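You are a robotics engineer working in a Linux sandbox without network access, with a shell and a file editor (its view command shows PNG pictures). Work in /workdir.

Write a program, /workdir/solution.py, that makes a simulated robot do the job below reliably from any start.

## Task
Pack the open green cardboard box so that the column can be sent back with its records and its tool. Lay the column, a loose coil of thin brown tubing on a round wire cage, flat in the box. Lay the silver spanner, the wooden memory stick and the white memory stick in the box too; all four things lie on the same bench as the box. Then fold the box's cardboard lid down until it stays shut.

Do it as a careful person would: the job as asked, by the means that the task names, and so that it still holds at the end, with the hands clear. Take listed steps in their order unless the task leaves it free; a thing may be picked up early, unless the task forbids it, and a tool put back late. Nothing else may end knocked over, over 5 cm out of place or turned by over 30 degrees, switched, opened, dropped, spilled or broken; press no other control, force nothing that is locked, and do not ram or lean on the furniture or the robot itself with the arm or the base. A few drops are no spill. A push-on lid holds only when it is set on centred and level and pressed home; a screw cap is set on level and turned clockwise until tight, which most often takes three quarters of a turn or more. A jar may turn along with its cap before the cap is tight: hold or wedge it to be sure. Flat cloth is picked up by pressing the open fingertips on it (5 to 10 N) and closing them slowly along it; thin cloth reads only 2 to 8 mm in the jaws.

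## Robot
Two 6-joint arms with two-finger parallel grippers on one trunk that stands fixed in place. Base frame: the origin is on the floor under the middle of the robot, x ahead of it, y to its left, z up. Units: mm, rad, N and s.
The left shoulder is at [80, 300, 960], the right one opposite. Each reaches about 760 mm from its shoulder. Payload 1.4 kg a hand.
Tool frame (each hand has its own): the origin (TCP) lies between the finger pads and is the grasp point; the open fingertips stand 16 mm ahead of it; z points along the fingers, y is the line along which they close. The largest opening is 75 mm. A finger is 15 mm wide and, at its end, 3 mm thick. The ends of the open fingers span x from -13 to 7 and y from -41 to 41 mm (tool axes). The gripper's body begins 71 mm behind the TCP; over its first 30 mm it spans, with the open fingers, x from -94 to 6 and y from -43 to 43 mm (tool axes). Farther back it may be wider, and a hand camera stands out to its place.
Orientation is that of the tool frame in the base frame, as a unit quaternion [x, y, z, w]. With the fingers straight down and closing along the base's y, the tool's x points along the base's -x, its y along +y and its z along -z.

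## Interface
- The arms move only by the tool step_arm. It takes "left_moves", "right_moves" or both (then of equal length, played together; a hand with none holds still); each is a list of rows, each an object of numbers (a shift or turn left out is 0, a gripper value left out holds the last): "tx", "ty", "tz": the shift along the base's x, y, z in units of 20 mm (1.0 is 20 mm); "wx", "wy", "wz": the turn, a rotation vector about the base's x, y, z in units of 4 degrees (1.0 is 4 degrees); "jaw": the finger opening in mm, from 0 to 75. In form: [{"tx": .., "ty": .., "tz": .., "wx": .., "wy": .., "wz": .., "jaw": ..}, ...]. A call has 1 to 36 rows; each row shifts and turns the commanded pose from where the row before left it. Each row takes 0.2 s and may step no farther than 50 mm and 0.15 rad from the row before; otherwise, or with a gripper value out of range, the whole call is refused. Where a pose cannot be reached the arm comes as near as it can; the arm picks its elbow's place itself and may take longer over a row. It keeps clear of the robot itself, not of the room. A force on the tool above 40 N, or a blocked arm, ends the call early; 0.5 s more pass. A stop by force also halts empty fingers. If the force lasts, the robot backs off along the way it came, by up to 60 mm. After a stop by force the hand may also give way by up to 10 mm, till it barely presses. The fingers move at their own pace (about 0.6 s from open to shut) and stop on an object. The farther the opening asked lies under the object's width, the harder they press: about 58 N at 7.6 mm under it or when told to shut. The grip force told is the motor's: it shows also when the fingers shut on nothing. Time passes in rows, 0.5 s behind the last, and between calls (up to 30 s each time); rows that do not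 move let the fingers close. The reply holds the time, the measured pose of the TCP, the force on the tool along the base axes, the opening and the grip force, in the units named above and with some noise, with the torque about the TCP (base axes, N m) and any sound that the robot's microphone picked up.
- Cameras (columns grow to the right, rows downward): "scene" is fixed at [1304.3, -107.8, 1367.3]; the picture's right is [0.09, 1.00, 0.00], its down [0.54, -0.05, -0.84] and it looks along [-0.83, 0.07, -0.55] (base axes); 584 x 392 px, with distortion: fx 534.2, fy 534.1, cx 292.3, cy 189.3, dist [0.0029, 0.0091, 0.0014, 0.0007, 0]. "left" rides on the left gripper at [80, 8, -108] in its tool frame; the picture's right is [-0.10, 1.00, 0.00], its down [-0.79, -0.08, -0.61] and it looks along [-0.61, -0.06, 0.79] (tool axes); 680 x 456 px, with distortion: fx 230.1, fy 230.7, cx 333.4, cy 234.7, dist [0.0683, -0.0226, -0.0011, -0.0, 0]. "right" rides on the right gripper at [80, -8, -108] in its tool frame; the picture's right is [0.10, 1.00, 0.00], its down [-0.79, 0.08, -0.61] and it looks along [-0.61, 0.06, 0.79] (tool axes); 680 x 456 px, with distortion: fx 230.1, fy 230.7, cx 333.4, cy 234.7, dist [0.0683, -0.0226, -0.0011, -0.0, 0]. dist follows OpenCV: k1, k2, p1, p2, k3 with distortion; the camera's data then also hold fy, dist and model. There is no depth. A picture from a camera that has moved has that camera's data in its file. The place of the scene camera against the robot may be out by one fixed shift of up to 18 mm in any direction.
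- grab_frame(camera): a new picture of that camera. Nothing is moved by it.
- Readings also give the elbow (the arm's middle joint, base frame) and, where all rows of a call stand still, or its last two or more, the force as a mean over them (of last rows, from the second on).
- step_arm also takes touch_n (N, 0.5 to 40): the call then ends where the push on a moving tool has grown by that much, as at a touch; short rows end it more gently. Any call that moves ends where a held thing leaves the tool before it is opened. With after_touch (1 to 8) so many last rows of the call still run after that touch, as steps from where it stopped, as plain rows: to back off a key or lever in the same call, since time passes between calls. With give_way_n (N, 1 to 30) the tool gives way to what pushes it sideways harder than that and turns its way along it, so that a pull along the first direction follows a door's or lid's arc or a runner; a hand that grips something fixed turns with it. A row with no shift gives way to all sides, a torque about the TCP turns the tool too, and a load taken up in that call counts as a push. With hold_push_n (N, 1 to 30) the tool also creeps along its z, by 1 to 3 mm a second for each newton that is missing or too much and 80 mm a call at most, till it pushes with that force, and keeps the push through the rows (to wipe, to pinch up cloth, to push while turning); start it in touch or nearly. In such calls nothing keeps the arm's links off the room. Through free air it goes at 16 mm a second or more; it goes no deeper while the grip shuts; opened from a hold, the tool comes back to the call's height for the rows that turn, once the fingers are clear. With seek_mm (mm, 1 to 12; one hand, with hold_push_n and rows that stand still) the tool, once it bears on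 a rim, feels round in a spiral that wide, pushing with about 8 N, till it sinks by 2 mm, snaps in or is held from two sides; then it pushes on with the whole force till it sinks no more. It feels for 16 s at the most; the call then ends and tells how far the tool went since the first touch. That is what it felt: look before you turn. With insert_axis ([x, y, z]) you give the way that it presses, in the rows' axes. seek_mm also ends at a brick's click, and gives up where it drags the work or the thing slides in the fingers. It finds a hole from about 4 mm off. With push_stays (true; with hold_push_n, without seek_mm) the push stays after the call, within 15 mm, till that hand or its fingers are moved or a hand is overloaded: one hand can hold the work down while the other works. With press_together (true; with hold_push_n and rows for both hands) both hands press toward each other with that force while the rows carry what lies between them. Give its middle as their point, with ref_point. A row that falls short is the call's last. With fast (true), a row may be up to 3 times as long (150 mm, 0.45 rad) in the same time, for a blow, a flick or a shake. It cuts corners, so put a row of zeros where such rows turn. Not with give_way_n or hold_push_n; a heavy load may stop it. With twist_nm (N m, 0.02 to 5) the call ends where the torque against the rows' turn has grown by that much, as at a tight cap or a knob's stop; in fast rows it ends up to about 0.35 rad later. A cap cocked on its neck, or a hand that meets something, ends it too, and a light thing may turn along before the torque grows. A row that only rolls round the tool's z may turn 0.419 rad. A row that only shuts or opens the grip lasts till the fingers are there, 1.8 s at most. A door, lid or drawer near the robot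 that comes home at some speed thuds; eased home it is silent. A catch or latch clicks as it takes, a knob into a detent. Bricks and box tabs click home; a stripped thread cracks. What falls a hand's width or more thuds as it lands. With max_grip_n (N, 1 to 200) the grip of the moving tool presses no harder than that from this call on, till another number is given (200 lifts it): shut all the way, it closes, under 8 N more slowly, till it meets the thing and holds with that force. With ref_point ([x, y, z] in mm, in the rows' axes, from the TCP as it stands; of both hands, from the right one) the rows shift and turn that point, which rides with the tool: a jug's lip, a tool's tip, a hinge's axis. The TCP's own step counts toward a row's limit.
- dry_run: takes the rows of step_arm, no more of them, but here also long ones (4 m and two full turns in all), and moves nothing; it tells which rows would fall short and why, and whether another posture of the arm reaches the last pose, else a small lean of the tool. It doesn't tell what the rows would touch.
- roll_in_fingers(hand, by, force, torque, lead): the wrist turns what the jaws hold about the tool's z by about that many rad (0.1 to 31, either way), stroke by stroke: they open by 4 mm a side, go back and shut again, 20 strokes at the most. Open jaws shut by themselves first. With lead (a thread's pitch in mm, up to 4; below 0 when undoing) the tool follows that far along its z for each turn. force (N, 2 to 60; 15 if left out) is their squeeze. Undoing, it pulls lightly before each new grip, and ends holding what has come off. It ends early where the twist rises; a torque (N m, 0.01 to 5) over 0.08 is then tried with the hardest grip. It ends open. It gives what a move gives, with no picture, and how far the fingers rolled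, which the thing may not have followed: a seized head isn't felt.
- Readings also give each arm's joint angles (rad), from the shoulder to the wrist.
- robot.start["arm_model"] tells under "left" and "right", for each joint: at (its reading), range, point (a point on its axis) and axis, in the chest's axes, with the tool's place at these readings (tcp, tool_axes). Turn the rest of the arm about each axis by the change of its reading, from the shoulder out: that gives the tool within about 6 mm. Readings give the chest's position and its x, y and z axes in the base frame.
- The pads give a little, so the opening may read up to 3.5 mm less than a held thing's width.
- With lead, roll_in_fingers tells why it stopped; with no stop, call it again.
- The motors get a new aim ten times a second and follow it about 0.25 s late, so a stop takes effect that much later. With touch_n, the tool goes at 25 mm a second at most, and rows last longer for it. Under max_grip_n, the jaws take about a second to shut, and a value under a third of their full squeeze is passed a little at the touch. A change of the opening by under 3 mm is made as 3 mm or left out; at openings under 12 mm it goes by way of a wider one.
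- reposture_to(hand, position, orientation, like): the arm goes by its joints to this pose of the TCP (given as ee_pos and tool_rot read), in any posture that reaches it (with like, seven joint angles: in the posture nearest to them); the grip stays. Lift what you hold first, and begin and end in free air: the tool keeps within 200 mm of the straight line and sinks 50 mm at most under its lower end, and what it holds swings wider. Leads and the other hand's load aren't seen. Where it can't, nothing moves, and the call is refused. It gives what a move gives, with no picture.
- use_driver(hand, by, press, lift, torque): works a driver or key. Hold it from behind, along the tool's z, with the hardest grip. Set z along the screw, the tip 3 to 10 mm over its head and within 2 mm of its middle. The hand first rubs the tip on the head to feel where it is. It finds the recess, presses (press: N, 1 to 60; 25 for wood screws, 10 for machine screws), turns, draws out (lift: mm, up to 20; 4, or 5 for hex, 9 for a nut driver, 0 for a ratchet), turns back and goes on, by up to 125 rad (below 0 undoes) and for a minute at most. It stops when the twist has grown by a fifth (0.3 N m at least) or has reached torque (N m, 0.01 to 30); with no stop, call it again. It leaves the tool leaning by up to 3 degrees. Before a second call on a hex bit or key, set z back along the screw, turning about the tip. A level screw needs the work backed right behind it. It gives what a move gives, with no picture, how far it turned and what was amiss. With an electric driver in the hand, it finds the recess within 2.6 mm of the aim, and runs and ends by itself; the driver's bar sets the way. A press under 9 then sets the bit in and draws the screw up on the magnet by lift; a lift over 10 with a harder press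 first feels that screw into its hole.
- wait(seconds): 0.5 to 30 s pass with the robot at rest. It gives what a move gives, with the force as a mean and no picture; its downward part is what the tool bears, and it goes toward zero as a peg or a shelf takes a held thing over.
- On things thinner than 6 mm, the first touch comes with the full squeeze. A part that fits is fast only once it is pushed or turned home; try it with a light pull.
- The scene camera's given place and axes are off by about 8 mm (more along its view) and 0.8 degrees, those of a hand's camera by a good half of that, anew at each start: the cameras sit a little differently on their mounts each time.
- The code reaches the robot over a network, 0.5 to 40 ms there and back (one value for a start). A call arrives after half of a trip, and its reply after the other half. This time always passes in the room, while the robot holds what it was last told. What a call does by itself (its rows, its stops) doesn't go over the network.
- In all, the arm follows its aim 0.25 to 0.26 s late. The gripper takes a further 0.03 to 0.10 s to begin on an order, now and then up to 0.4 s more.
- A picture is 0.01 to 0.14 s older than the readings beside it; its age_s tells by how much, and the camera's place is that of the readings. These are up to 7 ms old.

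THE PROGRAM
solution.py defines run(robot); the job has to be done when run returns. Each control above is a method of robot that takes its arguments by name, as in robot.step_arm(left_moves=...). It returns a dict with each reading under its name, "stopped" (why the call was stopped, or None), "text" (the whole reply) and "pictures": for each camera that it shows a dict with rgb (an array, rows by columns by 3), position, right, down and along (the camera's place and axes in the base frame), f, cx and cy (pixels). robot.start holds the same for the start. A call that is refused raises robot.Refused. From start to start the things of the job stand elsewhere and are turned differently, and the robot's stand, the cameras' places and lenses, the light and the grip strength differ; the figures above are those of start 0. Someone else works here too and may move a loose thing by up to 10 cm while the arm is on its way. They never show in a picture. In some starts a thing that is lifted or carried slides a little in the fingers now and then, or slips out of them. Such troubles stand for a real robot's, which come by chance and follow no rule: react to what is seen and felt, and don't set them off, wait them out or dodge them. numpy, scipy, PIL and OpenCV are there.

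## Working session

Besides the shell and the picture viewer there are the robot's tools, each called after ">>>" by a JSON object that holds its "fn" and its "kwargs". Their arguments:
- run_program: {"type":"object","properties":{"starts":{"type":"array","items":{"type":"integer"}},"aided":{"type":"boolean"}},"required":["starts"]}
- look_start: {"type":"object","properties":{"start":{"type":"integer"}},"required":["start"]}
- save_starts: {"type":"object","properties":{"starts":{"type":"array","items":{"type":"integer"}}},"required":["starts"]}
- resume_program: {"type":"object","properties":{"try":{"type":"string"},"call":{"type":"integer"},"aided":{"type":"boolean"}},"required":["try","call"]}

Start 0 reads:
t: 0.0
left_ee_pos: [397.1, 302.0, 886.2]
left_tool_rot: [0.002, 1.0, 0.004, 0.001]
left_ft_force: [-0.3, 0.0, 0.4]
left_moment: [-0.04, 0.0, -0.01]
left_gripper_width: 75.0
left_grasp_force: 0.1
left_joint angles: [-0.002, 0.464, 0.0, 1.625, 1.051, 1.58, -0.005]
left_elbow: [198.2, 300.0, 1196.0]
right_ee_pos: [398.0, -299.7, 885.4]
right_tool_rot: [-0.004, 1.0, -0.003, 0.003]
right_ft_force: [-0.2, 0.9, -0.4]
right_moment: [-0.05, -0.03, 0.0]
right_gripper_width: 75.0
right_grasp_force: 0.0
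right_joint angles: [0.003, 0.464, 0.0, 1.628, 1.044, 1.576, -0.005]
right_elbow: [198.0, -299.0, 1196.1]
chest position: [-0.1, 0.1, 960.1]
chest axes: [[1.0, 0.0, 0.0], [0.0, 1.0, 0.0], [0.0, 0.0, 1.0]]
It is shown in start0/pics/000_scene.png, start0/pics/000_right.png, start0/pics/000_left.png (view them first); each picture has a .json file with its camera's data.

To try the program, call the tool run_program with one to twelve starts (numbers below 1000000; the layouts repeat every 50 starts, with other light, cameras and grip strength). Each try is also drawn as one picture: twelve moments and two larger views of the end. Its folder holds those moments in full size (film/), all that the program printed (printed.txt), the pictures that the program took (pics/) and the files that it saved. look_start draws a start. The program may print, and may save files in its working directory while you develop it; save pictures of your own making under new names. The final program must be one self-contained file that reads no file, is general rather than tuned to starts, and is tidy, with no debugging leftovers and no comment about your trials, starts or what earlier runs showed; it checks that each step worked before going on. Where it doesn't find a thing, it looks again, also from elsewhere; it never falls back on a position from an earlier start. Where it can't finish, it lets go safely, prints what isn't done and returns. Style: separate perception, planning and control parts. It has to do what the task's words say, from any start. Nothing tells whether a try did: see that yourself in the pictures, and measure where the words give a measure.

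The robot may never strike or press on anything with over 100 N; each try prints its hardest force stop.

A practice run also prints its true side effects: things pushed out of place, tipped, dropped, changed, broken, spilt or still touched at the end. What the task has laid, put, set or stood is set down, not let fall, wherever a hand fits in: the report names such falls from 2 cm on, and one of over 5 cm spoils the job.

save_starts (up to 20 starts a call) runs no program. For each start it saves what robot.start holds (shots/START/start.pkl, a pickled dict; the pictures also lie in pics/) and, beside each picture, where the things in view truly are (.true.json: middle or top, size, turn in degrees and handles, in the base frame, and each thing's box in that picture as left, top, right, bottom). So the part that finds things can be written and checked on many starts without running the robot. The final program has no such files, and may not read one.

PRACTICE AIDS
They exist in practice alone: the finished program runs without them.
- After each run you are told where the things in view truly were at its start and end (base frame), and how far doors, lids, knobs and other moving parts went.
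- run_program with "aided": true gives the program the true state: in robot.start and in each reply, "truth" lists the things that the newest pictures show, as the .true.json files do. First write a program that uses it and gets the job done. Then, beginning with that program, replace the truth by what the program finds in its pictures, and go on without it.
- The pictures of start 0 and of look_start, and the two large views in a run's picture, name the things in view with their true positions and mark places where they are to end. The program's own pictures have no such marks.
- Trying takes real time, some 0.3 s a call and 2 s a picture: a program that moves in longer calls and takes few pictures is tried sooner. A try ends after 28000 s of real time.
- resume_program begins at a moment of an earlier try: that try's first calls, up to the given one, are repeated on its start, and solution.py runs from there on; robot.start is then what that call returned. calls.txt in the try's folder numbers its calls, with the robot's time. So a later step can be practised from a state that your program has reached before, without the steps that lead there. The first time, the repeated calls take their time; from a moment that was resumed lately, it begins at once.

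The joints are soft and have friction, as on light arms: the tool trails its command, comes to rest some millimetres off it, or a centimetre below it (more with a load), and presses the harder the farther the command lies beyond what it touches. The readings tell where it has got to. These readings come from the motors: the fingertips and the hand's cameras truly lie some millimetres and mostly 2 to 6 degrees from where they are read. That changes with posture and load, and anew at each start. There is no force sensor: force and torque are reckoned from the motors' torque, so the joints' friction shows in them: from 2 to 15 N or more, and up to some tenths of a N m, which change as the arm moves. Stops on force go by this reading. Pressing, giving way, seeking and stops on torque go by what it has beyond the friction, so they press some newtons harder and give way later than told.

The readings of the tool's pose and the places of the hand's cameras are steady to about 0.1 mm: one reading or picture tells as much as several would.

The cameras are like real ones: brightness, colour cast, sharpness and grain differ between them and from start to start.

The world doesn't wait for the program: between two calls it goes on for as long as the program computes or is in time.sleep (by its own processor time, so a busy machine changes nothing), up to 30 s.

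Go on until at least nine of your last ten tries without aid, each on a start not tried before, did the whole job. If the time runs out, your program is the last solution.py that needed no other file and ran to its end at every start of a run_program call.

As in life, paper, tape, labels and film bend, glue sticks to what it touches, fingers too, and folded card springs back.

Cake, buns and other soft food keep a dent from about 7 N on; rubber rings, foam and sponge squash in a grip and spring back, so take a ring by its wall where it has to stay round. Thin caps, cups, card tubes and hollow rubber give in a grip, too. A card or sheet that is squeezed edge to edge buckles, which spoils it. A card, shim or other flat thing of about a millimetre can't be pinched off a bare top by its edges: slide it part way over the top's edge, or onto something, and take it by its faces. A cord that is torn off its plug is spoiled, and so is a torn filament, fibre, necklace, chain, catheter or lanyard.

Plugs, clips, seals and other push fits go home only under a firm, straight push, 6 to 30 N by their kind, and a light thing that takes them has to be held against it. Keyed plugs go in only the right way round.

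```bash
cd /workdir; ls -laR . | head -50; cat start0/pics/*.json; nproc; free -g; python3 -c "import cv2, numpy, scipy; print(cv2.__version__, numpy.__version__, scipy.__version__)"; pip list 2>/dev/null
```

```text
.:
total 16
drwxr-xr-x  4 agent agent 4096 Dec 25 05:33 .
drwxr-xr-x 22 root  root  4096 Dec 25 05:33 ..
drwxr-xr-x  2 agent agent 4096 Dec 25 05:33 pics
drwxr-xr-x  3 agent agent 4096 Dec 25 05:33 start0

./pics:
total 8
drwxr-xr-x 2 agent agent 4096 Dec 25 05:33 .
drwxr-xr-x 4 agent agent 4096 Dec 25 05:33 ..

./start0:
total 12
drwxr-xr-x 3 agent agent 4096 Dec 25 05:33 .
drwxr-xr-x 4 agent agent 4096 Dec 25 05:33 ..
drwxr-xr-x 2 agent agent 4096 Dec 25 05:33 pics

./start0/pics:
total 1040
drwxr-xr-x 2 agent agent   4096 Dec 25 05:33 .
drwxr-xr-x 3 agent agent   4096 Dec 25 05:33 ..
-rw-r--r-- 1 agent agent    272 Jan  1  1970 000_left.json
-rw-r--r-- 1 agent agent 327576 Jan  1  1970 000_left.png
-rw-r--r-- 1 agent agent    273 Jan  1  1970 000_right.json
-rw-r--r-- 1 agent agent 365947 Jan  1  1970 000_right.png
-rw-r--r-- 1 agent agent    273 Jan  1  1970 000_scene.json
-rw-r--r-- 1 agent agent 346352 Jan  1  1970 000_scene.png
{"position": [317.0, 309.5, 993.9], "right": [0.102, 0.9948, 0.0092], "down": [0.7857, -0.0863, 0.6126], "along": [0.6102, -0.0553, -0.7904], "f": 230.1, "cx": 333.4, "cy": 234.7, "fy": 230.7, "dist": [0.0683, -0.0226, -0.0011, -0.0, 0], "model": "radial", "age_s": 0.027}{"position": [317.8, -307.4, 992.4], "right": [-0.1066, 0.9943, -0.0054], "down": [0.7828, 0.0872, 0.6161], "along": [0.613, 0.0614, -0.7877], "f": 230.1, "cx": 333.4, "cy": 234.7, "fy": 230.7, "dist": [0.0683, -0.0226, -0.0011, -0.0, 0], "model": "radial", "age_s": 0.044}{"position": [1304.3, -107.8, 1367.3], "right": [0.0864, 0.9963, 0.0], "down": [0.5434, -0.0471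, -0.8381], "along": [-0.835, 0.0724, -0.5455], "f": 534.2, "cx": 292.3, "cy": 189.3, "fy": 534.1, "dist": [0.0029, 0.0091, 0.0014, 0.0007, 0], "model": "radial", "age_s": 0.108}2
               total        used        free      shared  buff/cache   available
Mem:               3           0           3           0           0           3
Swap:              0           0           0
4.12.0 2.3.5 1.16.1
```

View /workdir/start0/pics/000_scene.png

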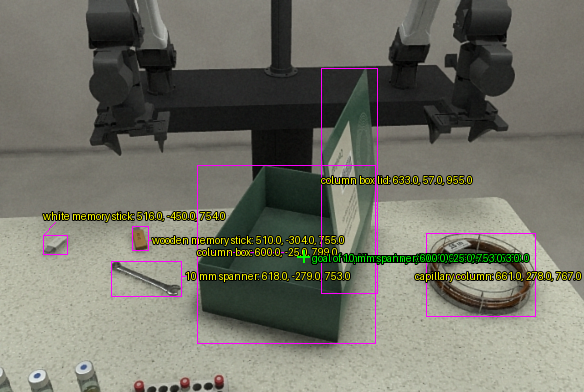

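View /workdir/start0/pics/000_right.png

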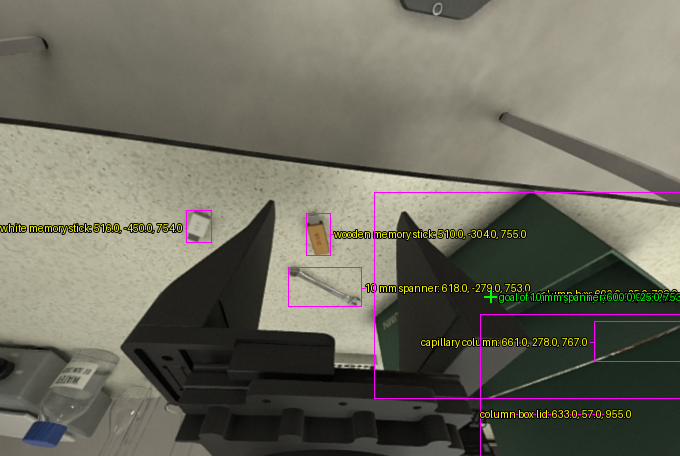

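View /workdir/start0/pics/000_left.png

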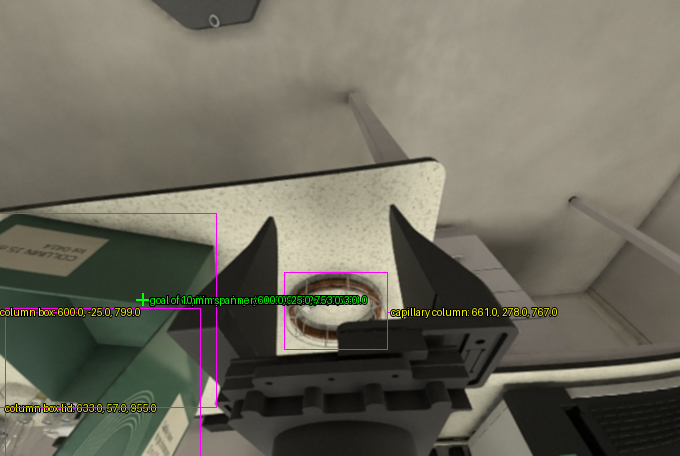

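>>> {"fn": "save_starts", "kwargs": {"starts": [0,1,2,3,4,5,6,7,8,9,10,11,12,13,14,15,16,17,18,19]}}

```text
shots/0: start.pkl, pics/000_scene.true.json, pics/000_right.true.json, pics/000_left.true.json
shots/1: start.pkl, pics/000_scene.true.json, pics/000_right.true.json, pics/000_left.true.json
shots/2: start.pkl, pics/000_scene.true.json, pics/000_right.true.json, pics/000_left.true.json
shots/3: start.pkl, pics/000_scene.true.json, pics/000_right.true.json, pics/000_left.true.json
shots/4: start.pkl, pics/000_scene.true.json, pics/000_right.true.json, pics/000_left.true.json
shots/5: start.pkl, pics/000_scene.true.json, pics/000_right.true.json, pics/000_left.true.json
shots/6: start.pkl, pics/000_scene.true.json, pics/000_right.true.json, pics/000_left.true.json
shots/7: start.pkl, pics/000_scene.true.json, pics/000_right.true.json, pics/000_left.true.json
shots/8: start.pkl, pics/000_scene.true.json, pics/000_right.true.json, pics/000_left.true.json
shots/9: start.pkl, pics/000_scene.true.json, pics/000_right.true.json, pics/000_left.true.json
shots/10: start.pkl, pics/000_scene.true.json, pics/000_right.true.json, pics/000_left.true.json
shots/11: start.pkl, pics/000_scene.true.json, pics/000_right.true.json, pics/000_left.true.json
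shots/12: start.pkl, pics/000_scene.true.json, pics/000_right.true.json, pics/000_left.true.json
shots/13: start.pkl, pics/000_scene.true.json, pics/000_right.true.json, pics/000_left.true.json
shots/14: start.pkl, pics/000_scene.true.json, pics/000_right.true.json, pics/000_left.true.json
shots/15: start.pkl, pics/000_scene.true.json, pics/000_right.true.json, pics/000_left.true.json
shots/16: start.pkl, pics/000_scene.true.json, pics/000_right.true.json, pics/000_left.true.json
shots/17: start.pkl, pics/000_scene.true.json, pics/000_right.true.json, pics/000_left.true.json
shots/18: start.pkl, pics/000_scene.true.json, pics/000_right.true.json, pics/000_left.true.json
shots/19: start.pkl, pics/000_scene.true.json, pics/000_right.true.json, pics/000_left.true.json
```

>>> {"fn": "save_starts", "kwargs": {"starts": [20,21,22,23,24,25,26,27,28,29,30,31,32,33,34,35,36,37,38,39]}}

```text
shots/20: start.pkl, pics/000_scene.true.json, pics/000_right.true.json, pics/000_left.true.json
shots/21: start.pkl, pics/000_scene.true.json, pics/000_right.true.json, pics/000_left.true.json
shots/22: start.pkl, pics/000_scene.true.json, pics/000_right.true.json, pics/000_left.true.json
shots/23: start.pkl, pics/000_scene.true.json, pics/000_right.true.json, pics/000_left.true.json
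shots/24: start.pkl, pics/000_scene.true.json, pics/000_right.true.json, pics/000_left.true.json
shots/25: start.pkl, pics/000_scene.true.json, pics/000_right.true.json, pics/000_left.true.json
shots/26: start.pkl, pics/000_scene.true.json, pics/000_right.true.json, pics/000_left.true.json
shots/27: start.pkl, pics/000_scene.true.json, pics/000_right.true.json, pics/000_left.true.json
shots/28: start.pkl, pics/000_scene.true.json, pics/000_right.true.json, pics/000_left.true.json
shots/29: start.pkl, pics/000_scene.true.json, pics/000_right.true.json, pics/000_left.true.json
shots/30: start.pkl, pics/000_scene.true.json, pics/000_right.true.json, pics/000_left.true.json
shots/31: start.pkl, pics/000_scene.true.json, pics/000_right.true.json, pics/000_left.true.json
shots/32: start.pkl, pics/000_scene.true.json, pics/000_right.true.json, pics/000_left.true.json
shots/33: start.pkl, pics/000_scene.true.json, pics/000_right.true.json, pics/000_left.true.json
shots/34: start.pkl, pics/000_scene.true.json, pics/000_right.true.json, pics/000_left.true.json
shots/35: start.pkl, pics/000_scene.true.json, pics/000_right.true.json, pics/000_left.true.json
shots/36: start.pkl, pics/000_scene.true.json, pics/000_right.true.json, pics/000_left.true.json
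shots/37: start.pkl, pics/000_scene.true.json, pics/000_right.true.json, pics/000_left.true.json
shots/38: start.pkl, pics/000_scene.true.json, pics/000_right.true.json, pics/000_left.true.json
shots/39: start.pkl, pics/000_scene.true.json, pics/000_right.true.json, pics/000_left.true.json
```

```bash
cd /workdir; mkdir -p dev view; cat > dev/sheet.py <<'E'
import sys,cv2,numpy as np
def sheet(files,out,cols=3,scale=1.0):
    ims=[]
    for f in files:
        im=cv2.imread(f) if isinstance(f,str) else f
        if scale!=1: im=cv2.resize(im,None,fx=scale,fy=scale,interpolation=cv2.INTER_AREA if scale<1 else cv2.INTER_CUBIC)
        if isinstance(f,str): cv2.putText(im,f[-34:],(3,14),0,0.45,(0,255,255),1)
        ims.append(im)
    h=max(i.shape[0] for i in ims);w=max(i.shape[1] for i in ims)
    rows=(len(ims)+cols-1)//cols
    o=np.zeros((rows*h,cols*w,3),np.uint8)
    for k,i in enumerate(ims):
        o[k//cols*h:k//cols*h+i.shape[0],k%cols*w:k%cols*w+i.shape[1]]=i
    cv2.imwrite(out,o)
if __name__=='__main__':
    sheet(sys.argv[4:],sys.argv[1],int(sys.argv[2]),float(sys.argv[3]))
E
python3 dev/sheet.py view/a.png 3 1 shots/{0,1,2,3,4,5,6,7,8}/pics/000_scene.png
python3 - <<'E'
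import json
for s in range(20):
    th={}
    for c in ['scene','left','right']:
        for t in json.load(open(f'shots/{s}/pics/000_{c}.true.json'))['things']:
            th[t['name']+('T' if 'top' in t else '')]=t
    print(s,json.load(open(f'shots/{s}/pics/000_scene.json'))['position'])
    for n,t in sorted(th.items()):
        if n=='column boxT': continue
        print('   ',n,{k:v for k,v in t.items() if k not in('name','box','tilt','moves')})
E
```

```text
0 [1304.3, -107.8, 1367.3]
    10 mm spanner {'centre': [618.0, -279.0, 753.0], 'size': [141.0, 23.0, 7.0], 'yaw': 57.0, 'foot_top_z': [749.0, 758.0], 'handles': [[619.0, -279.0, 753.0]]}
    capillary column {'centre': [661.0, 278.0, 767.0], 'size': [168.0, 168.0, 34.0], 'yaw': 115.0, 'foot_top_z': [750.0, 784.0]}
    column box {'centre': [600.0, -25.0, 799.0], 'size': [300.0, 215.0, 98.0], 'yaw': -22.0, 'foot_top_z': [750.0, 848.0]}
    column box lid {'centre': [633.0, 57.0, 955.0], 'handles': [[626.0, 40.0, 1059.0]], 'axis': [-0.93, 0.37, 0.0], 'pivot': [640.0, 75.0, 849.0], 'now': 79.9, 'shut_open': [0.0, 100.0]}
    white memory stick {'centre': [516.0, -450.0, 754.0], 'size': [19.0, 45.0, 8.0], 'yaw': -115.0, 'foot_top_z': [750.0, 758.0]}
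    wooden memory stick {'centre': [510.0, -304.0, 755.0], 'size': [21.0, 64.0, 10.0], 'yaw': 107.0, 'foot_top_z': [750.0, 760.0]}
1 [851.5, -345.5, 1683.7]
    10 mm spanner {'centre': [656.0, -248.0, 753.0], 'size': [141.0, 23.0, 7.0], 'yaw': 105.0, 'foot_top_z': [749.0, 758.0], 'handles': [[656.0, -247.0, 753.0]]}
    capillary column {'centre': [610.0, 363.0, 767.0], 'size': [168.0, 168.0, 34.0], 'yaw': -173.0, 'foot_top_z': [750.0, 784.0]}
    column box {'centre': [659.0, 25.0, 799.0], 'size': [300.0, 215.0, 98.0], 'yaw': 85.0, 'foot_top_z': [750.0, 848.0]}
    column box lid {'centre': [571.0, 32.0, 955.0], 'handles': [[589.0, 31.0, 1059.0]], 'axis': [-0.08, -1.0, 0.0], 'pivot': [552.0, 34.0, 849.0], 'now': 79.9, 'shut_open': [0.0, 100.0]}
    white memory stick {'centre': [474.0, -374.0, 754.0], 'size': [19.0, 45.0, 8.0], 'yaw': -26.0, 'foot_top_z': [750.0, 758.0]}
    wooden memory stick {'centre': [445.0, -121.0, 755.0], 'size': [21.0, 64.0, 10.0], 'yaw': 5.0, 'foot_top_z': [750.0, 760.0]}
2 [1154.9, 171.5, 1448.7]
    10 mm spanner {'centre': [598.0, -327.0, 753.0], 'size': [141.0, 23.0, 7.0], 'yaw': 41.0, 'foot_top_z': [749.0, 758.0], 'handles': [[599.0, -327.0, 753.0]]}
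    capillary column {'centre': [446.0, 296.0, 767.0], 'size': [168.0, 168.0, 34.0], 'yaw': 177.0, 'foot_top_z': [750.0, 784.0]}
    column box {'centre': [576.0, 3.0, 799.0], 'size': [300.0, 215.0, 98.0], 'yaw': 90.0, 'foot_top_z': [750.0, 848.0]}
    column box lid {'centre': [487.0, 3.0, 955.0], 'handles': [[506.0, 3.0, 1059.0]], 'axis': [0.0, -1.0, 0.0], 'pivot': [469.0, 3.0, 849.0], 'now': 79.9, 'shut_open': [0.0, 100.0]}
    headspace cap {'centre': [813.0, -312.0, 821.0], 'size': [21.0, 22.0, 11.0], 'yaw': -90.0, 'foot_top_z': [815.0, 826.0]}
    headspace vial {'centre': [813.0, -312.0, 787.0], 'size': [22.0, 22.0, 74.0], 'yaw': -90.0, 'foot_top_z': [750.0, 823.0]}
    sample vial {'centre': [804.0, -200.0, 768.0], 'size': [12.0, 12.0, 31.0], 'yaw': -90.0, 'foot_top_z': [753.0, 784.0]}
    vial cap {'centre': [804.0, -143.0, 782.0], 'size': [12.0, 12.0, 7.0], 'yaw': -90.0, 'foot_top_z': [779.0, 786.0]}
    white memory stick {'centre': [552.0, -211.0, 754.0], 'size': [19.0, 45.0, 8.0], 'yaw': -160.0, 'foot_top_z': [750.0, 758.0]}
    wooden memory stick {'centre': [453.0, -376.0, 755.0], 'size': [21.0, 64.0, 10.0], 'yaw': 148.0, 'foot_top_z': [750.0, 760.0]}
3 [965.9, 679.1, 1420.6]
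    10 mm spanner {'centre': [603.0, -422.0, 753.0], 'size': [141.0, 23.0, 7.0], 'yaw': 16.0, 'foot_top_z': [749.0, 758.0], 'handles': [[604.0, -422.0, 753.0]]}
    capillary column {'centre': [441.0, 377.0, 767.0], 'size': [168.0, 168.0, 34.0], 'yaw': -100.0, 'foot_top_z': [750.0, 784.0]}
    column box {'centre': [508.0, 13.0, 799.0], 'size': [300.0, 215.0, 98.0], 'yaw': -120.0, 'foot_top_z': [750.0, 848.0]}
    column box lid {'centre': [585.0, -31.0, 955.0], 'handles': [[569.0, -22.0, 1059.0]], 'axis': [0.5, 0.87, 0.0], 'pivot': [601.0, -41.0, 849.0], 'now': 79.9, 'shut_open': [0.0, 100.0]}
    headspace cap {'centre': [813.0, -312.0, 821.0], 'size': [21.0, 22.0, 11.0], 'yaw': -90.0, 'foot_top_z': [815.0, 826.0]}
    headspace vial {'centre': [813.0, -312.0, 787.0], 'size': [22.0, 22.0, 74.0], 'yaw': -90.0, 'foot_top_z': [750.0, 823.0]}
    sample vial {'centre': [804.0, -200.0, 768.0], 'size': [12.0, 12.0, 31.0], 'yaw': -90.0, 'foot_top_z': [753.0, 784.0]}
    vial cap {'centre': [804.0, -143.0, 782.0], 'size': [12.0, 12.0, 7.0], 'yaw': -90.0, 'foot_top_z': [779.0, 786.0]}
    white memory stick {'centre': [489.0, -310.0, 754.0], 'size': [19.0, 45.0, 8.0], 'yaw': 34.0, 'foot_top_z': [750.0, 758.0]}
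    wooden memory stick {'centre': [557.0, -227.0, 755.0], 'size': [21.0, 64.0, 10.0], 'yaw': -156.0, 'foot_top_z': [750.0, 760.0]}
4 [1003.7, 404.9, 1618.5]
    10 mm spanner {'centre': [596.0, -297.0, 753.0], 'size': [141.0, 23.0, 7.0], 'yaw': -113.0, 'foot_top_z': [749.0, 758.0], 'handles': [[595.0, -297.0, 753.0]]}
    capillary column {'centre': [601.0, 354.0, 767.0], 'size': [168.0, 168.0, 34.0], 'yaw': 148.0, 'foot_top_z': [750.0, 784.0]}
    column box {'centre': [536.0, 37.0, 799.0], 'size': [300.0, 215.0, 98.0], 'yaw': 34.0, 'foot_top_z': [750.0, 848.0]}
    column box lid {'centre': [487.0, 111.0, 955.0], 'handles': [[497.0, 96.0, 1059.0]], 'axis': [-0.83, -0.55, 0.0], 'pivot': [477.0, 127.0, 849.0], 'now': 79.9, 'shut_open': [0.0, 100.0]}
    headspace cap {'centre': [813.0, -312.0, 821.0], 'size': [21.0, 22.0, 11.0], 'yaw': -90.0, 'foot_top_z': [815.0, 826.0]}
    headspace vial {'centre': [813.0, -312.0, 787.0], 'size': [22.0, 22.0, 74.0], 'yaw': -90.0, 'foot_top_z': [750.0, 823.0]}
    vial cap {'centre': [804.0, -143.0, 782.0], 'size': [12.0, 12.0, 7.0], 'yaw': -90.0, 'foot_top_z': [779.0, 786.0]}
    white memory stick {'centre': [503.0, -376.0, 754.0], 'size': [19.0, 45.0, 8.0], 'yaw': -88.0, 'foot_top_z': [750.0, 758.0]}
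    wooden memory stick {'centre': [511.0, -207.0, 755.0], 'size': [21.0, 64.0, 10.0], 'yaw': 170.0, 'foot_top_z': [750.0, 760.0]}
5 [1591.4, 11.7, 1624.9]
    10 mm spanner {'centre': [625.0, -307.0, 753.0], 'size': [141.0, 23.0, 7.0], 'yaw': -45.0, 'foot_top_z': [749.0, 758.0], 'handles': [[625.0, -308.0, 753.0]]}
    capillary column {'centre': [635.0, 443.0, 767.0], 'size': [168.0, 168.0, 34.0], 'yaw': 63.0, 'foot_top_z': [750.0, 784.0]}
    column box {'centre': [572.0, 24.0, 799.0], 'size': [300.0, 215.0, 98.0], 'yaw': 155.0, 'foot_top_z': [750.0, 848.0]}
    column box lid {'centre': [534.0, -56.0, 955.0], 'handles': [[542.0, -40.0, 1059.0]], 'axis': [0.91, -0.42, 0.0], 'pivot': [526.0, -73.0, 849.0], 'now': 79.9, 'shut_open': [0.0, 100.0]}
    white memory stick {'centre': [488.0, -349.0, 754.0], 'size': [19.0, 45.0, 8.0], 'yaw': 45.0, 'foot_top_z': [750.0, 758.0]}
    wooden memory stick {'centre': [451.0, -184.0, 755.0], 'size': [21.0, 64.0, 10.0], 'yaw': -49.0, 'foot_top_z': [750.0, 761.0]}
6 [943.6, -597.0, 1404.9]
    10 mm spanner {'centre': [593.0, -333.0, 753.0], 'size': [141.0, 23.0, 7.0], 'yaw': 160.0, 'foot_top_z': [749.0, 758.0], 'handles': [[593.0, -332.0, 753.0]]}
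    capillary column {'centre': [592.0, 341.0, 767.0], 'size': [168.0, 168.0, 34.0], 'yaw': -60.0, 'foot_top_z': [750.0, 784.0]}
    column box {'centre': [507.0, 1.0, 799.0], 'size': [300.0, 215.0, 98.0], 'yaw': 74.0, 'foot_top_z': [750.0, 848.0]}
    column box lid {'centre': [422.0, 26.0, 955.0], 'handles': [[439.0, 21.0, 1059.0]], 'axis': [-0.28, -0.96, 0.0], 'pivot': [404.0, 31.0, 849.0], 'now': 79.9, 'shut_open': [0.0, 100.0]}
    headspace cap {'centre': [813.0, -312.0, 821.0], 'size': [21.0, 22.0, 11.0], 'yaw': -90.0, 'foot_top_z': [815.0, 826.0]}
    headspace vial {'centre': [813.0, -312.0, 787.0], 'size': [22.0, 22.0, 74.0], 'yaw': -90.0, 'foot_top_z': [750.0, 823.0]}
    vial cap {'centre': [804.0, -200.0, 782.0], 'size': [12.0, 12.0, 7.0], 'yaw': -90.0, 'foot_top_z': [779.0, 786.0]}
    white memory stick {'centre': [435.0, -388.0, 754.0], 'size': [19.0, 45.0, 8.0], 'yaw': 45.0, 'foot_top_z': [750.0, 758.0]}
    wooden memory stick {'centre': [562.0, -213.0, 755.0], 'size': [21.0, 64.0, 10.0], 'yaw': 68.0, 'foot_top_z': [750.0, 760.0]}
7 [1277.1, 310.9, 1502.8]
    10 mm spanner {'centre': [695.0, -399.0, 753.0], 'size': [141.0, 23.0, 7.0], 'yaw': 105.0, 'foot_top_z': [749.0, 758.0], 'handles': [[695.0, -398.0, 753.0]]}
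    capillary column {'centre': [704.0, 359.0, 767.0], 'size': [168.0, 168.0, 34.0], 'yaw': 147.0, 'foot_top_z': [750.0, 784.0]}
    column box {'centre': [550.0, -2.0, 799.0], 'size': [300.0, 215.0, 98.0], 'yaw': 89.0, 'foot_top_z': [750.0, 848.0]}
    column box lid {'centre': [461.0, 0.0, 955.0], 'handles': [[480.0, -1.0, 1059.0]], 'axis': [-0.02, -1.0, 0.0], 'pivot': [443.0, 0.0, 849.0], 'now': 79.9, 'shut_open': [0.0, 100.0]}
    white memory stick {'centre': [575.0, -393.0, 754.0], 'size': [19.0, 45.0, 8.0], 'yaw': -113.0, 'foot_top_z': [750.0, 758.0]}
    wooden memory stick {'centre': [647.0, -239.0, 755.0], 'size': [21.0, 64.0, 10.0], 'yaw': 7.0, 'foot_top_z': [750.0, 760.0]}
8 [1270.8, -30.1, 1462.2]
    10 mm spanner {'centre': [678.0, -236.0, 753.0], 'size': [141.0, 23.0, 7.0], 'yaw': -146.0, 'foot_top_z': [749.0, 758.0], 'handles': [[677.0, -236.0, 753.0]]}
    capillary column {'centre': [504.0, 388.0, 767.0], 'size': [168.0, 168.0, 34.0], 'yaw': -84.0, 'foot_top_z': [750.0, 784.0]}
    column box lid {'centre': [637.0, 200.0, 955.0], 'handles': [[637.0, 181.0, 1059.0]], 'axis': [-1.0, 0.04, 0.0], 'pivot': [638.0, 218.0, 849.0], 'now': 79.9, 'shut_open': [0.0, 100.0]}
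    white memory stick {'centre': [467.0, -251.0, 754.0], 'size': [19.0, 45.0, 8.0], 'yaw': 2.0, 'foot_top_z': [750.0, 758.0]}
    wooden memory stick {'centre': [508.0, -145.0, 755.0], 'size': [21.0, 64.0, 10.0], 'yaw': -104.0, 'foot_top_z': [750.0, 760.0]}
9 [1258.3, 107.4, 1896.8]
    10 mm spanner {'centre': [538.0, -360.0, 753.0], 'size': [141.0, 23.0, 7.0], 'yaw': 61.0, 'foot_top_z': [749.0, 758.0], 'handles': [[539.0, -360.0, 753.0]]}
    capillary column {'centre': [444.0, 303.0, 767.0], 'size': [168.0, 168.0, 34.0], 'yaw': 14.0, 'foot_top_z': [750.0, 784.0]}
    column box {'centre': [555.0, -19.0, 799.0], 'size': [300.0, 215.0, 98.0], 'yaw': -16.0, 'foot_top_z': [750.0, 848.0]}
    column box lid {'centre': [580.0, 66.0, 955.0], 'handles': [[575.0, 49.0, 1059.0]], 'axis': [-0.96, 0.28, 0.0], 'pivot': [585.0, 84.0, 849.0], 'now': 79.9, 'shut_open': [0.0, 100.0]}
    headspace cap {'centre': [813.0, -312.0, 821.0], 'size': [21.0, 22.0, 11.0], 'yaw': -90.0, 'foot_top_z': [815.0, 826.0]}
    headspace vial {'centre': [813.0, -312.0, 787.0], 'size': [22.0, 22.0, 74.0], 'yaw': -90.0, 'foot_top_z': [750.0, 823.0]}
    vial cap {'centre': [804.0, -143.0, 782.0], 'size': [12.0, 12.0, 7.0], 'yaw': -90.0, 'foot_top_z': [779.0, 786.0]}
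    white memory stick {'centre': [389.0, -392.0, 754.0], 'size': [19.0, 45.0, 8.0], 'yaw': -130.0, 'foot_top_z': [750.0, 758.0]}
    wooden memory stick {'centre': [518.0, -220.0, 755.0], 'size': [21.0, 64.0, 10.0], 'yaw': -167.0, 'foot_top_z': [750.0, 760.0]}
10 [963.6, -611.3, 1381.5]
    10 mm spanner {'centre': [547.0, -362.0, 753.0], 'size': [141.0, 23.0, 7.0], 'yaw': 159.0, 'foot_top_z': [749.0, 758.0], 'handles': [[547.0, -361.0, 753.0]]}
    capillary column {'centre': [596.0, 324.0, 767.0], 'size': [168.0, 168.0, 34.0], 'yaw': 129.0, 'foot_top_z': [750.0, 784.0]}
    column box {'centre': [522.0, -20.0, 799.0], 'size': [300.0, 215.0, 98.0], 'yaw': 87.0, 'foot_top_z': [750.0, 848.0]}
    column box lid {'centre': [433.0, -15.0, 955.0], 'handles': [[452.0, -16.0, 1059.0]], 'axis': [-0.06, -1.0, 0.0], 'pivot': [415.0, -14.0, 849.0], 'now': 79.9, 'shut_open': [0.0, 100.0]}
    headspace cap {'centre': [813.0, -362.0, 821.0], 'size': [21.0, 22.0, 11.0], 'yaw': -90.0, 'foot_top_z': [815.0, 826.0]}
    headspace vial {'centre': [813.0, -362.0, 787.0], 'size': [22.0, 22.0, 74.0], 'yaw': -90.0, 'foot_top_z': [750.0, 823.0]}
    vial cap {'centre': [804.0, -150.0, 782.0], 'size': [12.0, 12.0, 7.0], 'yaw': -90.0, 'foot_top_z': [779.0, 786.0]}
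    white memory stick {'centre': [502.0, -233.0, 754.0], 'size': [19.0, 45.0, 8.0], 'yaw': -81.0, 'foot_top_z': [750.0, 758.0]}
    wooden memory stick {'centre': [493.0, -283.0, 755.0], 'size': [21.0, 64.0, 10.0], 'yaw': -64.0, 'foot_top_z': [750.0, 760.0]}
11 [672.6, 470.0, 1680.0]
    10 mm spanner {'centre': [513.0, -381.0, 753.0], 'size': [141.0, 23.0, 7.0], 'yaw': -98.0, 'foot_top_z': [749.0, 758.0], 'handles': [[512.0, -381.0, 753.0]]}
    capillary column {'centre': [501.0, 324.0, 767.0], 'size': [168.0, 168.0, 34.0], 'yaw': 101.0, 'foot_top_z': [750.0, 784.0]}
    column box {'centre': [578.0, -4.0, 799.0], 'size': [300.0, 215.0, 98.0], 'yaw': -99.0, 'foot_top_z': [750.0, 848.0]}
    column box lid {'centre': [666.0, -18.0, 955.0], 'handles': [[647.0, -15.0, 1059.0]], 'axis': [0.16, 0.99, 0.0], 'pivot': [684.0, -21.0, 849.0], 'now': 79.9, 'shut_open': [0.0, 100.0]}
    headspace cap {'centre': [805.0, -414.0, 821.0], 'size': [21.0, 22.0, 11.0], 'yaw': -90.0, 'foot_top_z': [815.0, 826.0]}
    headspace vial {'centre': [805.0, -414.0, 787.0], 'size': [22.0, 22.0, 74.0], 'yaw': -90.0, 'foot_top_z': [750.0, 823.0]}
    vial cap {'centre': [804.0, -150.0, 782.0], 'size': [12.0, 12.0, 7.0], 'yaw': -90.0, 'foot_top_z': [779.0, 786.0]}
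    white memory stick {'centre': [407.0, -230.0, 754.0], 'size': [19.0, 45.0, 8.0], 'yaw': 9.0, 'foot_top_z': [750.0, 758.0]}
    wooden memory stick {'centre': [434.0, -313.0, 755.0], 'size': [21.0, 64.0, 10.0], 'yaw': 116.0, 'foot_top_z': [750.0, 760.0]}
12 [1144.0, 156.2, 1527.3]
    10 mm spanner {'centre': [549.0, -309.0, 753.0], 'size': [141.0, 23.0, 7.0], 'yaw': 152.0, 'foot_top_z': [749.0, 758.0], 'handles': [[549.0, -308.0, 753.0]]}
    capillary column {'centre': [422.0, 391.0, 767.0], 'size': [168.0, 168.0, 34.0], 'yaw': -129.0, 'foot_top_z': [750.0, 784.0]}
    column box {'centre': [557.0, 28.0, 799.0], 'size': [300.0, 215.0, 98.0], 'yaw': 3.0, 'foot_top_z': [750.0, 848.0]}
    column box lid {'centre': [552.0, 117.0, 955.0], 'handles': [[553.0, 98.0, 1059.0]], 'axis': [-1.0, -0.06, 0.0], 'pivot': [551.0, 135.0, 849.0], 'now': 79.9, 'shut_open': [0.0, 100.0]}
    headspace cap {'centre': [763.0, -312.0, 821.0], 'size': [21.0, 22.0, 11.0], 'yaw': -90.0, 'foot_top_z': [815.0, 826.0]}
    headspace vial {'centre': [763.0, -312.0, 787.0], 'size': [22.0, 22.0, 74.0], 'yaw': -90.0, 'foot_top_z': [750.0, 823.0]}
    sample vial {'centre': [754.0, -200.0, 768.0], 'size': [12.0, 12.0, 31.0], 'yaw': -90.0, 'foot_top_z': [753.0, 784.0]}
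    vial cap {'centre': [754.0, -143.0, 782.0], 'size': [12.0, 12.0, 7.0], 'yaw': -90.0, 'foot_top_z': [779.0, 786.0]}
    white memory stick {'centre': [329.0, -245.0, 754.0], 'size': [19.0, 45.0, 8.0], 'yaw': 179.0, 'foot_top_z': [750.0, 758.0]}
    wooden memory stick {'centre': [368.0, -300.0, 755.0], 'size': [21.0, 64.0, 10.0], 'yaw': 99.0, 'foot_top_z': [750.0, 760.0]}
13 [634.4, 882.7, 1940.7]
    10 mm spanner {'centre': [592.0, -328.0, 753.0], 'size': [141.0, 23.0, 7.0], 'yaw': -172.0, 'foot_top_z': [749.0, 758.0], 'handles': [[591.0, -328.0, 753.0]]}
    capillary column {'centre': [587.0, 331.0, 767.0], 'size': [168.0, 168.0, 34.0], 'yaw': 174.0, 'foot_top_z': [750.0, 784.0]}
    column box {'centre': [613.0, 43.0, 799.0], 'size': [300.0, 215.0, 98.0], 'yaw': 82.0, 'foot_top_z': [750.0, 848.0]}
    column box lid {'centre': [525.0, 56.0, 955.0], 'handles': [[543.0, 53.0, 1059.0]], 'axis': [-0.15, -0.99, 0.0], 'pivot': [507.0, 59.0, 849.0], 'now': 79.9, 'shut_open': [0.0, 100.0]}
    headspace cap {'centre': [805.0, -210.0, 821.0], 'size': [21.0, 22.0, 11.0], 'yaw': -90.0, 'foot_top_z': [815.0, 826.0]}
    headspace vial {'centre': [805.0, -210.0, 787.0], 'size': [22.0, 22.0, 74.0], 'yaw': -90.0, 'foot_top_z': [750.0, 823.0]}
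    lab beaker {'centre': [815.0, -400.0, 797.0], 'size': [75.0, 71.0, 95.0], 'yaw': -90.0, 'foot_top_z': [750.0, 845.0]}
    white memory stick {'centre': [472.0, -334.0, 754.0], 'size': [19.0, 45.0, 8.0], 'yaw': 87.0, 'foot_top_z': [750.0, 758.0]}
    wooden memory stick {'centre': [422.0, -183.0, 755.0], 'size': [21.0, 64.0, 10.0], 'yaw': 93.0, 'foot_top_z': [750.0, 760.0]}
14 [970.6, 191.9, 1692.8]
    10 mm spanner {'centre': [589.0, -318.0, 753.0], 'size': [141.0, 23.0, 7.0], 'yaw': -7.0, 'foot_top_z': [749.0, 758.0], 'handles': [[589.0, -319.0, 753.0]]}
    capillary column {'centre': [579.0, 309.0, 767.0], 'size': [168.0, 168.0, 34.0], 'yaw': 117.0, 'foot_top_z': [750.0, 784.0]}
    column box {'centre': [572.0, -31.0, 799.0], 'size': [300.0, 215.0, 98.0], 'yaw': 81.0, 'foot_top_z': [750.0, 848.0]}
    column box lid {'centre': [484.0, -18.0, 955.0], 'handles': [[502.0, -20.0, 1059.0]], 'axis': [-0.15, -0.99, 0.0], 'pivot': [466.0, -15.0, 849.0], 'now': 79.9, 'shut_open': [0.0, 100.0]}
    headspace cap {'centre': [813.0, -312.0, 821.0], 'size': [21.0, 22.0, 11.0], 'yaw': -90.0, 'foot_top_z': [815.0, 826.0]}
    headspace vial {'centre': [813.0, -312.0, 787.0], 'size': [22.0, 22.0, 74.0], 'yaw': -90.0, 'foot_top_z': [750.0, 823.0]}
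    vial cap {'centre': [804.0, -143.0, 782.0], 'size': [12.0, 12.0, 7.0], 'yaw': -90.0, 'foot_top_z': [779.0, 786.0]}
    white memory stick {'centre': [421.0, -317.0, 754.0], 'size': [19.0, 45.0, 8.0], 'yaw': 2.0, 'foot_top_z': [750.0, 758.0]}
    wooden memory stick {'centre': [395.0, -245.0, 755.0], 'size': [21.0, 64.0, 10.0], 'yaw': 172.0, 'foot_top_z': [750.0, 760.0]}
15 [1180.5, 192.0, 1543.9]
    10 mm spanner {'centre': [540.0, -306.0, 753.0], 'size': [141.0, 23.0, 7.0], 'yaw': -119.0, 'foot_top_z': [749.0, 758.0], 'handles': [[539.0, -306.0, 753.0]]}
    capillary column {'centre': [514.0, 442.0, 767.0], 'size': [168.0, 168.0, 34.0], 'yaw': -169.0, 'foot_top_z': [750.0, 784.0]}
    column box {'centre': [596.0, 44.0, 799.0], 'size': [300.0, 215.0, 98.0], 'yaw': 173.0, 'foot_top_z': [750.0, 848.0]}
    column box lid {'centre': [585.0, -44.0, 955.0], 'handles': [[588.0, -26.0, 1059.0]], 'axis': [0.99, -0.12, 0.0], 'pivot': [583.0, -63.0, 849.0], 'now': 79.9, 'shut_open': [0.0, 100.0]}
    headspace cap {'centre': [805.0, -210.0, 821.0], 'size': [21.0, 22.0, 11.0], 'yaw': -90.0, 'foot_top_z': [815.0, 826.0]}
    headspace vial {'centre': [805.0, -210.0, 787.0], 'size': [22.0, 22.0, 74.0], 'yaw': -90.0, 'foot_top_z': [750.0, 823.0]}
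    lab beaker {'centre': [815.0, -400.0, 797.0], 'size': [75.0, 71.0, 95.0], 'yaw': -90.0, 'foot_top_z': [750.0, 845.0]}
    vial cap {'centre': [804.0, -150.0, 782.0], 'size': [12.0, 12.0, 7.0], 'yaw': -90.0, 'foot_top_z': [779.0, 786.0]}
    white memory stick {'centre': [388.0, -212.0, 754.0], 'size': [19.0, 45.0, 8.0], 'yaw': -101.0, 'foot_top_z': [750.0, 758.0]}
    wooden memory stick {'centre': [448.0, -292.0, 755.0], 'size': [21.0, 64.0, 10.0], 'yaw': 53.0, 'foot_top_z': [750.0, 760.0]}
16 [1078.0, 346.5, 1607.5]
    10 mm spanner {'centre': [586.0, -439.0, 753.0], 'size': [141.0, 23.0, 7.0], 'yaw': 60.0, 'foot_top_z': [749.0, 758.0], 'handles': [[587.0, -439.0, 753.0]]}
    capillary column {'centre': [605.0, 337.0, 767.0], 'size': [168.0, 168.0, 34.0], 'yaw': 171.0, 'foot_top_z': [750.0, 784.0]}
    column box {'centre': [591.0, -100.0, 799.0], 'size': [300.0, 215.0, 98.0], 'yaw': -134.0, 'foot_top_z': [750.0, 848.0]}
    column box lid {'centre': [655.0, -162.0, 955.0], 'handles': [[641.0, -149.0, 1059.0]], 'axis': [0.7, 0.72, 0.0], 'pivot': [668.0, -175.0, 849.0], 'now': 79.9, 'shut_open': [0.0, 100.0]}
    headspace cap {'centre': [805.0, -414.0, 821.0], 'size': [21.0, 22.0, 11.0], 'yaw': -90.0, 'foot_top_z': [815.0, 826.0]}
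    headspace vial {'centre': [805.0, -414.0, 787.0], 'size': [22.0, 22.0, 74.0], 'yaw': -90.0, 'foot_top_z': [750.0, 823.0]}
    vial cap {'centre': [804.0, -150.0, 782.0], 'size': [12.0, 12.0, 7.0], 'yaw': -90.0, 'foot_top_z': [779.0, 786.0]}
    white memory stick {'centre': [403.0, -440.0, 754.0], 'size': [19.0, 45.0, 8.0], 'yaw': 94.0, 'foot_top_z': [750.0, 758.0]}
    wooden memory stick {'centre': [491.0, -413.0, 755.0], 'size': [21.0, 64.0, 10.0], 'yaw': -138.0, 'foot_top_z': [750.0, 760.0]}
17 [1149.8, 239.7, 1408.0]
    10 mm spanner {'centre': [503.0, -323.0, 753.0], 'size': [141.0, 23.0, 7.0], 'yaw': -111.0, 'foot_top_z': [749.0, 758.0], 'handles': [[502.0, -323.0, 753.0]]}
    capillary column {'centre': [424.0, 383.0, 767.0], 'size': [168.0, 168.0, 34.0], 'yaw': -12.0, 'foot_top_z': [750.0, 784.0]}
    column box {'centre': [538.0, 69.0, 799.0], 'size': [300.0, 215.0, 98.0], 'yaw': 88.0, 'foot_top_z': [750.0, 848.0]}
    column box lid {'centre': [449.0, 71.0, 955.0], 'handles': [[468.0, 71.0, 1059.0]], 'axis': [-0.03, -1.0, 0.0], 'pivot': [431.0, 72.0, 849.0], 'now': 79.9, 'shut_open': [0.0, 100.0]}
    headspace cap {'centre': [755.0, -210.0, 821.0], 'size': [21.0, 22.0, 11.0], 'yaw': -90.0, 'foot_top_z': [815.0, 826.0]}
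    headspace vial {'centre': [755.0, -210.0, 787.0], 'size': [22.0, 22.0, 74.0], 'yaw': -90.0, 'foot_top_z': [750.0, 823.0]}
    sample vial {'centre': [754.0, -93.0, 768.0], 'size': [12.0, 12.0, 31.0], 'yaw': -90.0, 'foot_top_z': [753.0, 784.0]}
    vial cap {'centre': [754.0, -93.0, 782.0], 'size': [12.0, 12.0, 7.0], 'yaw': -90.0, 'foot_top_z': [779.0, 786.0]}
    white memory stick {'centre': [505.0, -194.0, 754.0], 'size': [19.0, 45.0, 8.0], 'yaw': 88.0, 'foot_top_z': [750.0, 758.0]}
    wooden memory stick {'centre': [335.0, -201.0, 755.0], 'size': [21.0, 64.0, 10.0], 'yaw': 160.0, 'foot_top_z': [750.0, 760.0]}
18 [1191.9, 160.5, 1501.4]
    10 mm spanner {'centre': [526.0, -369.0, 753.0], 'size': [141.0, 23.0, 7.0], 'yaw': 168.0, 'foot_top_z': [749.0, 758.0], 'handles': [[526.0, -368.0, 753.0]]}
    capillary column {'centre': [473.0, 360.0, 767.0], 'size': [168.0, 168.0, 34.0], 'yaw': 57.0, 'foot_top_z': [750.0, 784.0]}
    column box {'centre': [579.0, 100.0, 799.0], 'size': [300.0, 215.0, 98.0], 'yaw': 176.0, 'foot_top_z': [750.0, 848.0]}
    column box lid {'centre': [573.0, 11.0, 955.0], 'handles': [[575.0, 30.0, 1059.0]], 'axis': [1.0, -0.06, 0.0], 'pivot': [572.0, -7.0, 849.0], 'now': 79.9, 'shut_open': [0.0, 100.0]}
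    headspace cap {'centre': [813.0, -262.0, 821.0], 'size': [21.0, 22.0, 11.0], 'yaw': -90.0, 'foot_top_z': [815.0, 826.0]}
    headspace vial {'centre': [813.0, -262.0, 787.0], 'size': [22.0, 22.0, 74.0], 'yaw': -90.0, 'foot_top_z': [750.0, 823.0]}
    lab beaker {'centre': [815.0, -400.0, 797.0], 'size': [75.0, 71.0, 95.0], 'yaw': -90.0, 'foot_top_z': [750.0, 845.0]}
    sample vial {'centre': [804.0, -150.0, 768.0], 'size': [12.0, 12.0, 31.0], 'yaw': -90.0, 'foot_top_z': [753.0, 784.0]}
    vial cap {'centre': [804.0, -150.0, 782.0], 'size': [12.0, 12.0, 7.0], 'yaw': -90.0, 'foot_top_z': [779.0, 786.0]}
    white memory stick {'centre': [579.0, -213.0, 754.0], 'size': [19.0, 45.0, 8.0], 'yaw': -105.0, 'foot_top_z': [750.0, 758.0]}
    wooden memory stick {'centre': [491.0, -179.0, 755.0], 'size': [21.0, 64.0, 10.0], 'yaw': 9.0, 'foot_top_z': [750.0, 760.0]}
19 [1091.6, -42.5, 1606.4]
    10 mm spanner {'centre': [516.0, -351.0, 753.0], 'size': [141.0, 23.0, 7.0], 'yaw': -95.0, 'foot_top_z': [749.0, 758.0], 'handles': [[515.0, -352.0, 753.0]]}
    capillary column {'centre': [501.0, 329.0, 767.0], 'size': [168.0, 168.0, 34.0], 'yaw': -157.0, 'foot_top_z': [750.0, 784.0]}
    column box {'centre': [559.0, -25.0, 799.0], 'size': [300.0, 215.0, 98.0], 'yaw': 102.0, 'foot_top_z': [750.0, 848.0]}
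    column box lid {'centre': [472.0, -44.0, 955.0], 'handles': [[490.0, -40.0, 1059.0]], 'axis': [0.21, -0.98, 0.0], 'pivot': [454.0, -48.0, 849.0], 'now': 79.9, 'shut_open': [0.0, 100.0]}
    headspace cap {'centre': [813.0, -312.0, 821.0], 'size': [21.0, 22.0, 11.0], 'yaw': -90.0, 'foot_top_z': [815.0, 826.0]}
    headspace vial {'centre': [813.0, -312.0, 787.0], 'size': [22.0, 22.0, 74.0], 'yaw': -90.0, 'foot_top_z': [750.0, 823.0]}
    white memory stick {'centre': [405.0, -417.0, 754.0], 'size': [19.0, 45.0, 8.0], 'yaw': 78.0, 'foot_top_z': [750.0, 758.0]}
    wooden memory stick {'centre': [470.0, -239.0, 755.0], 'size': [21.0, 64.0, 10.0], 'yaw': 175.0, 'foot_top_z': [750.0, 760.0]}
```

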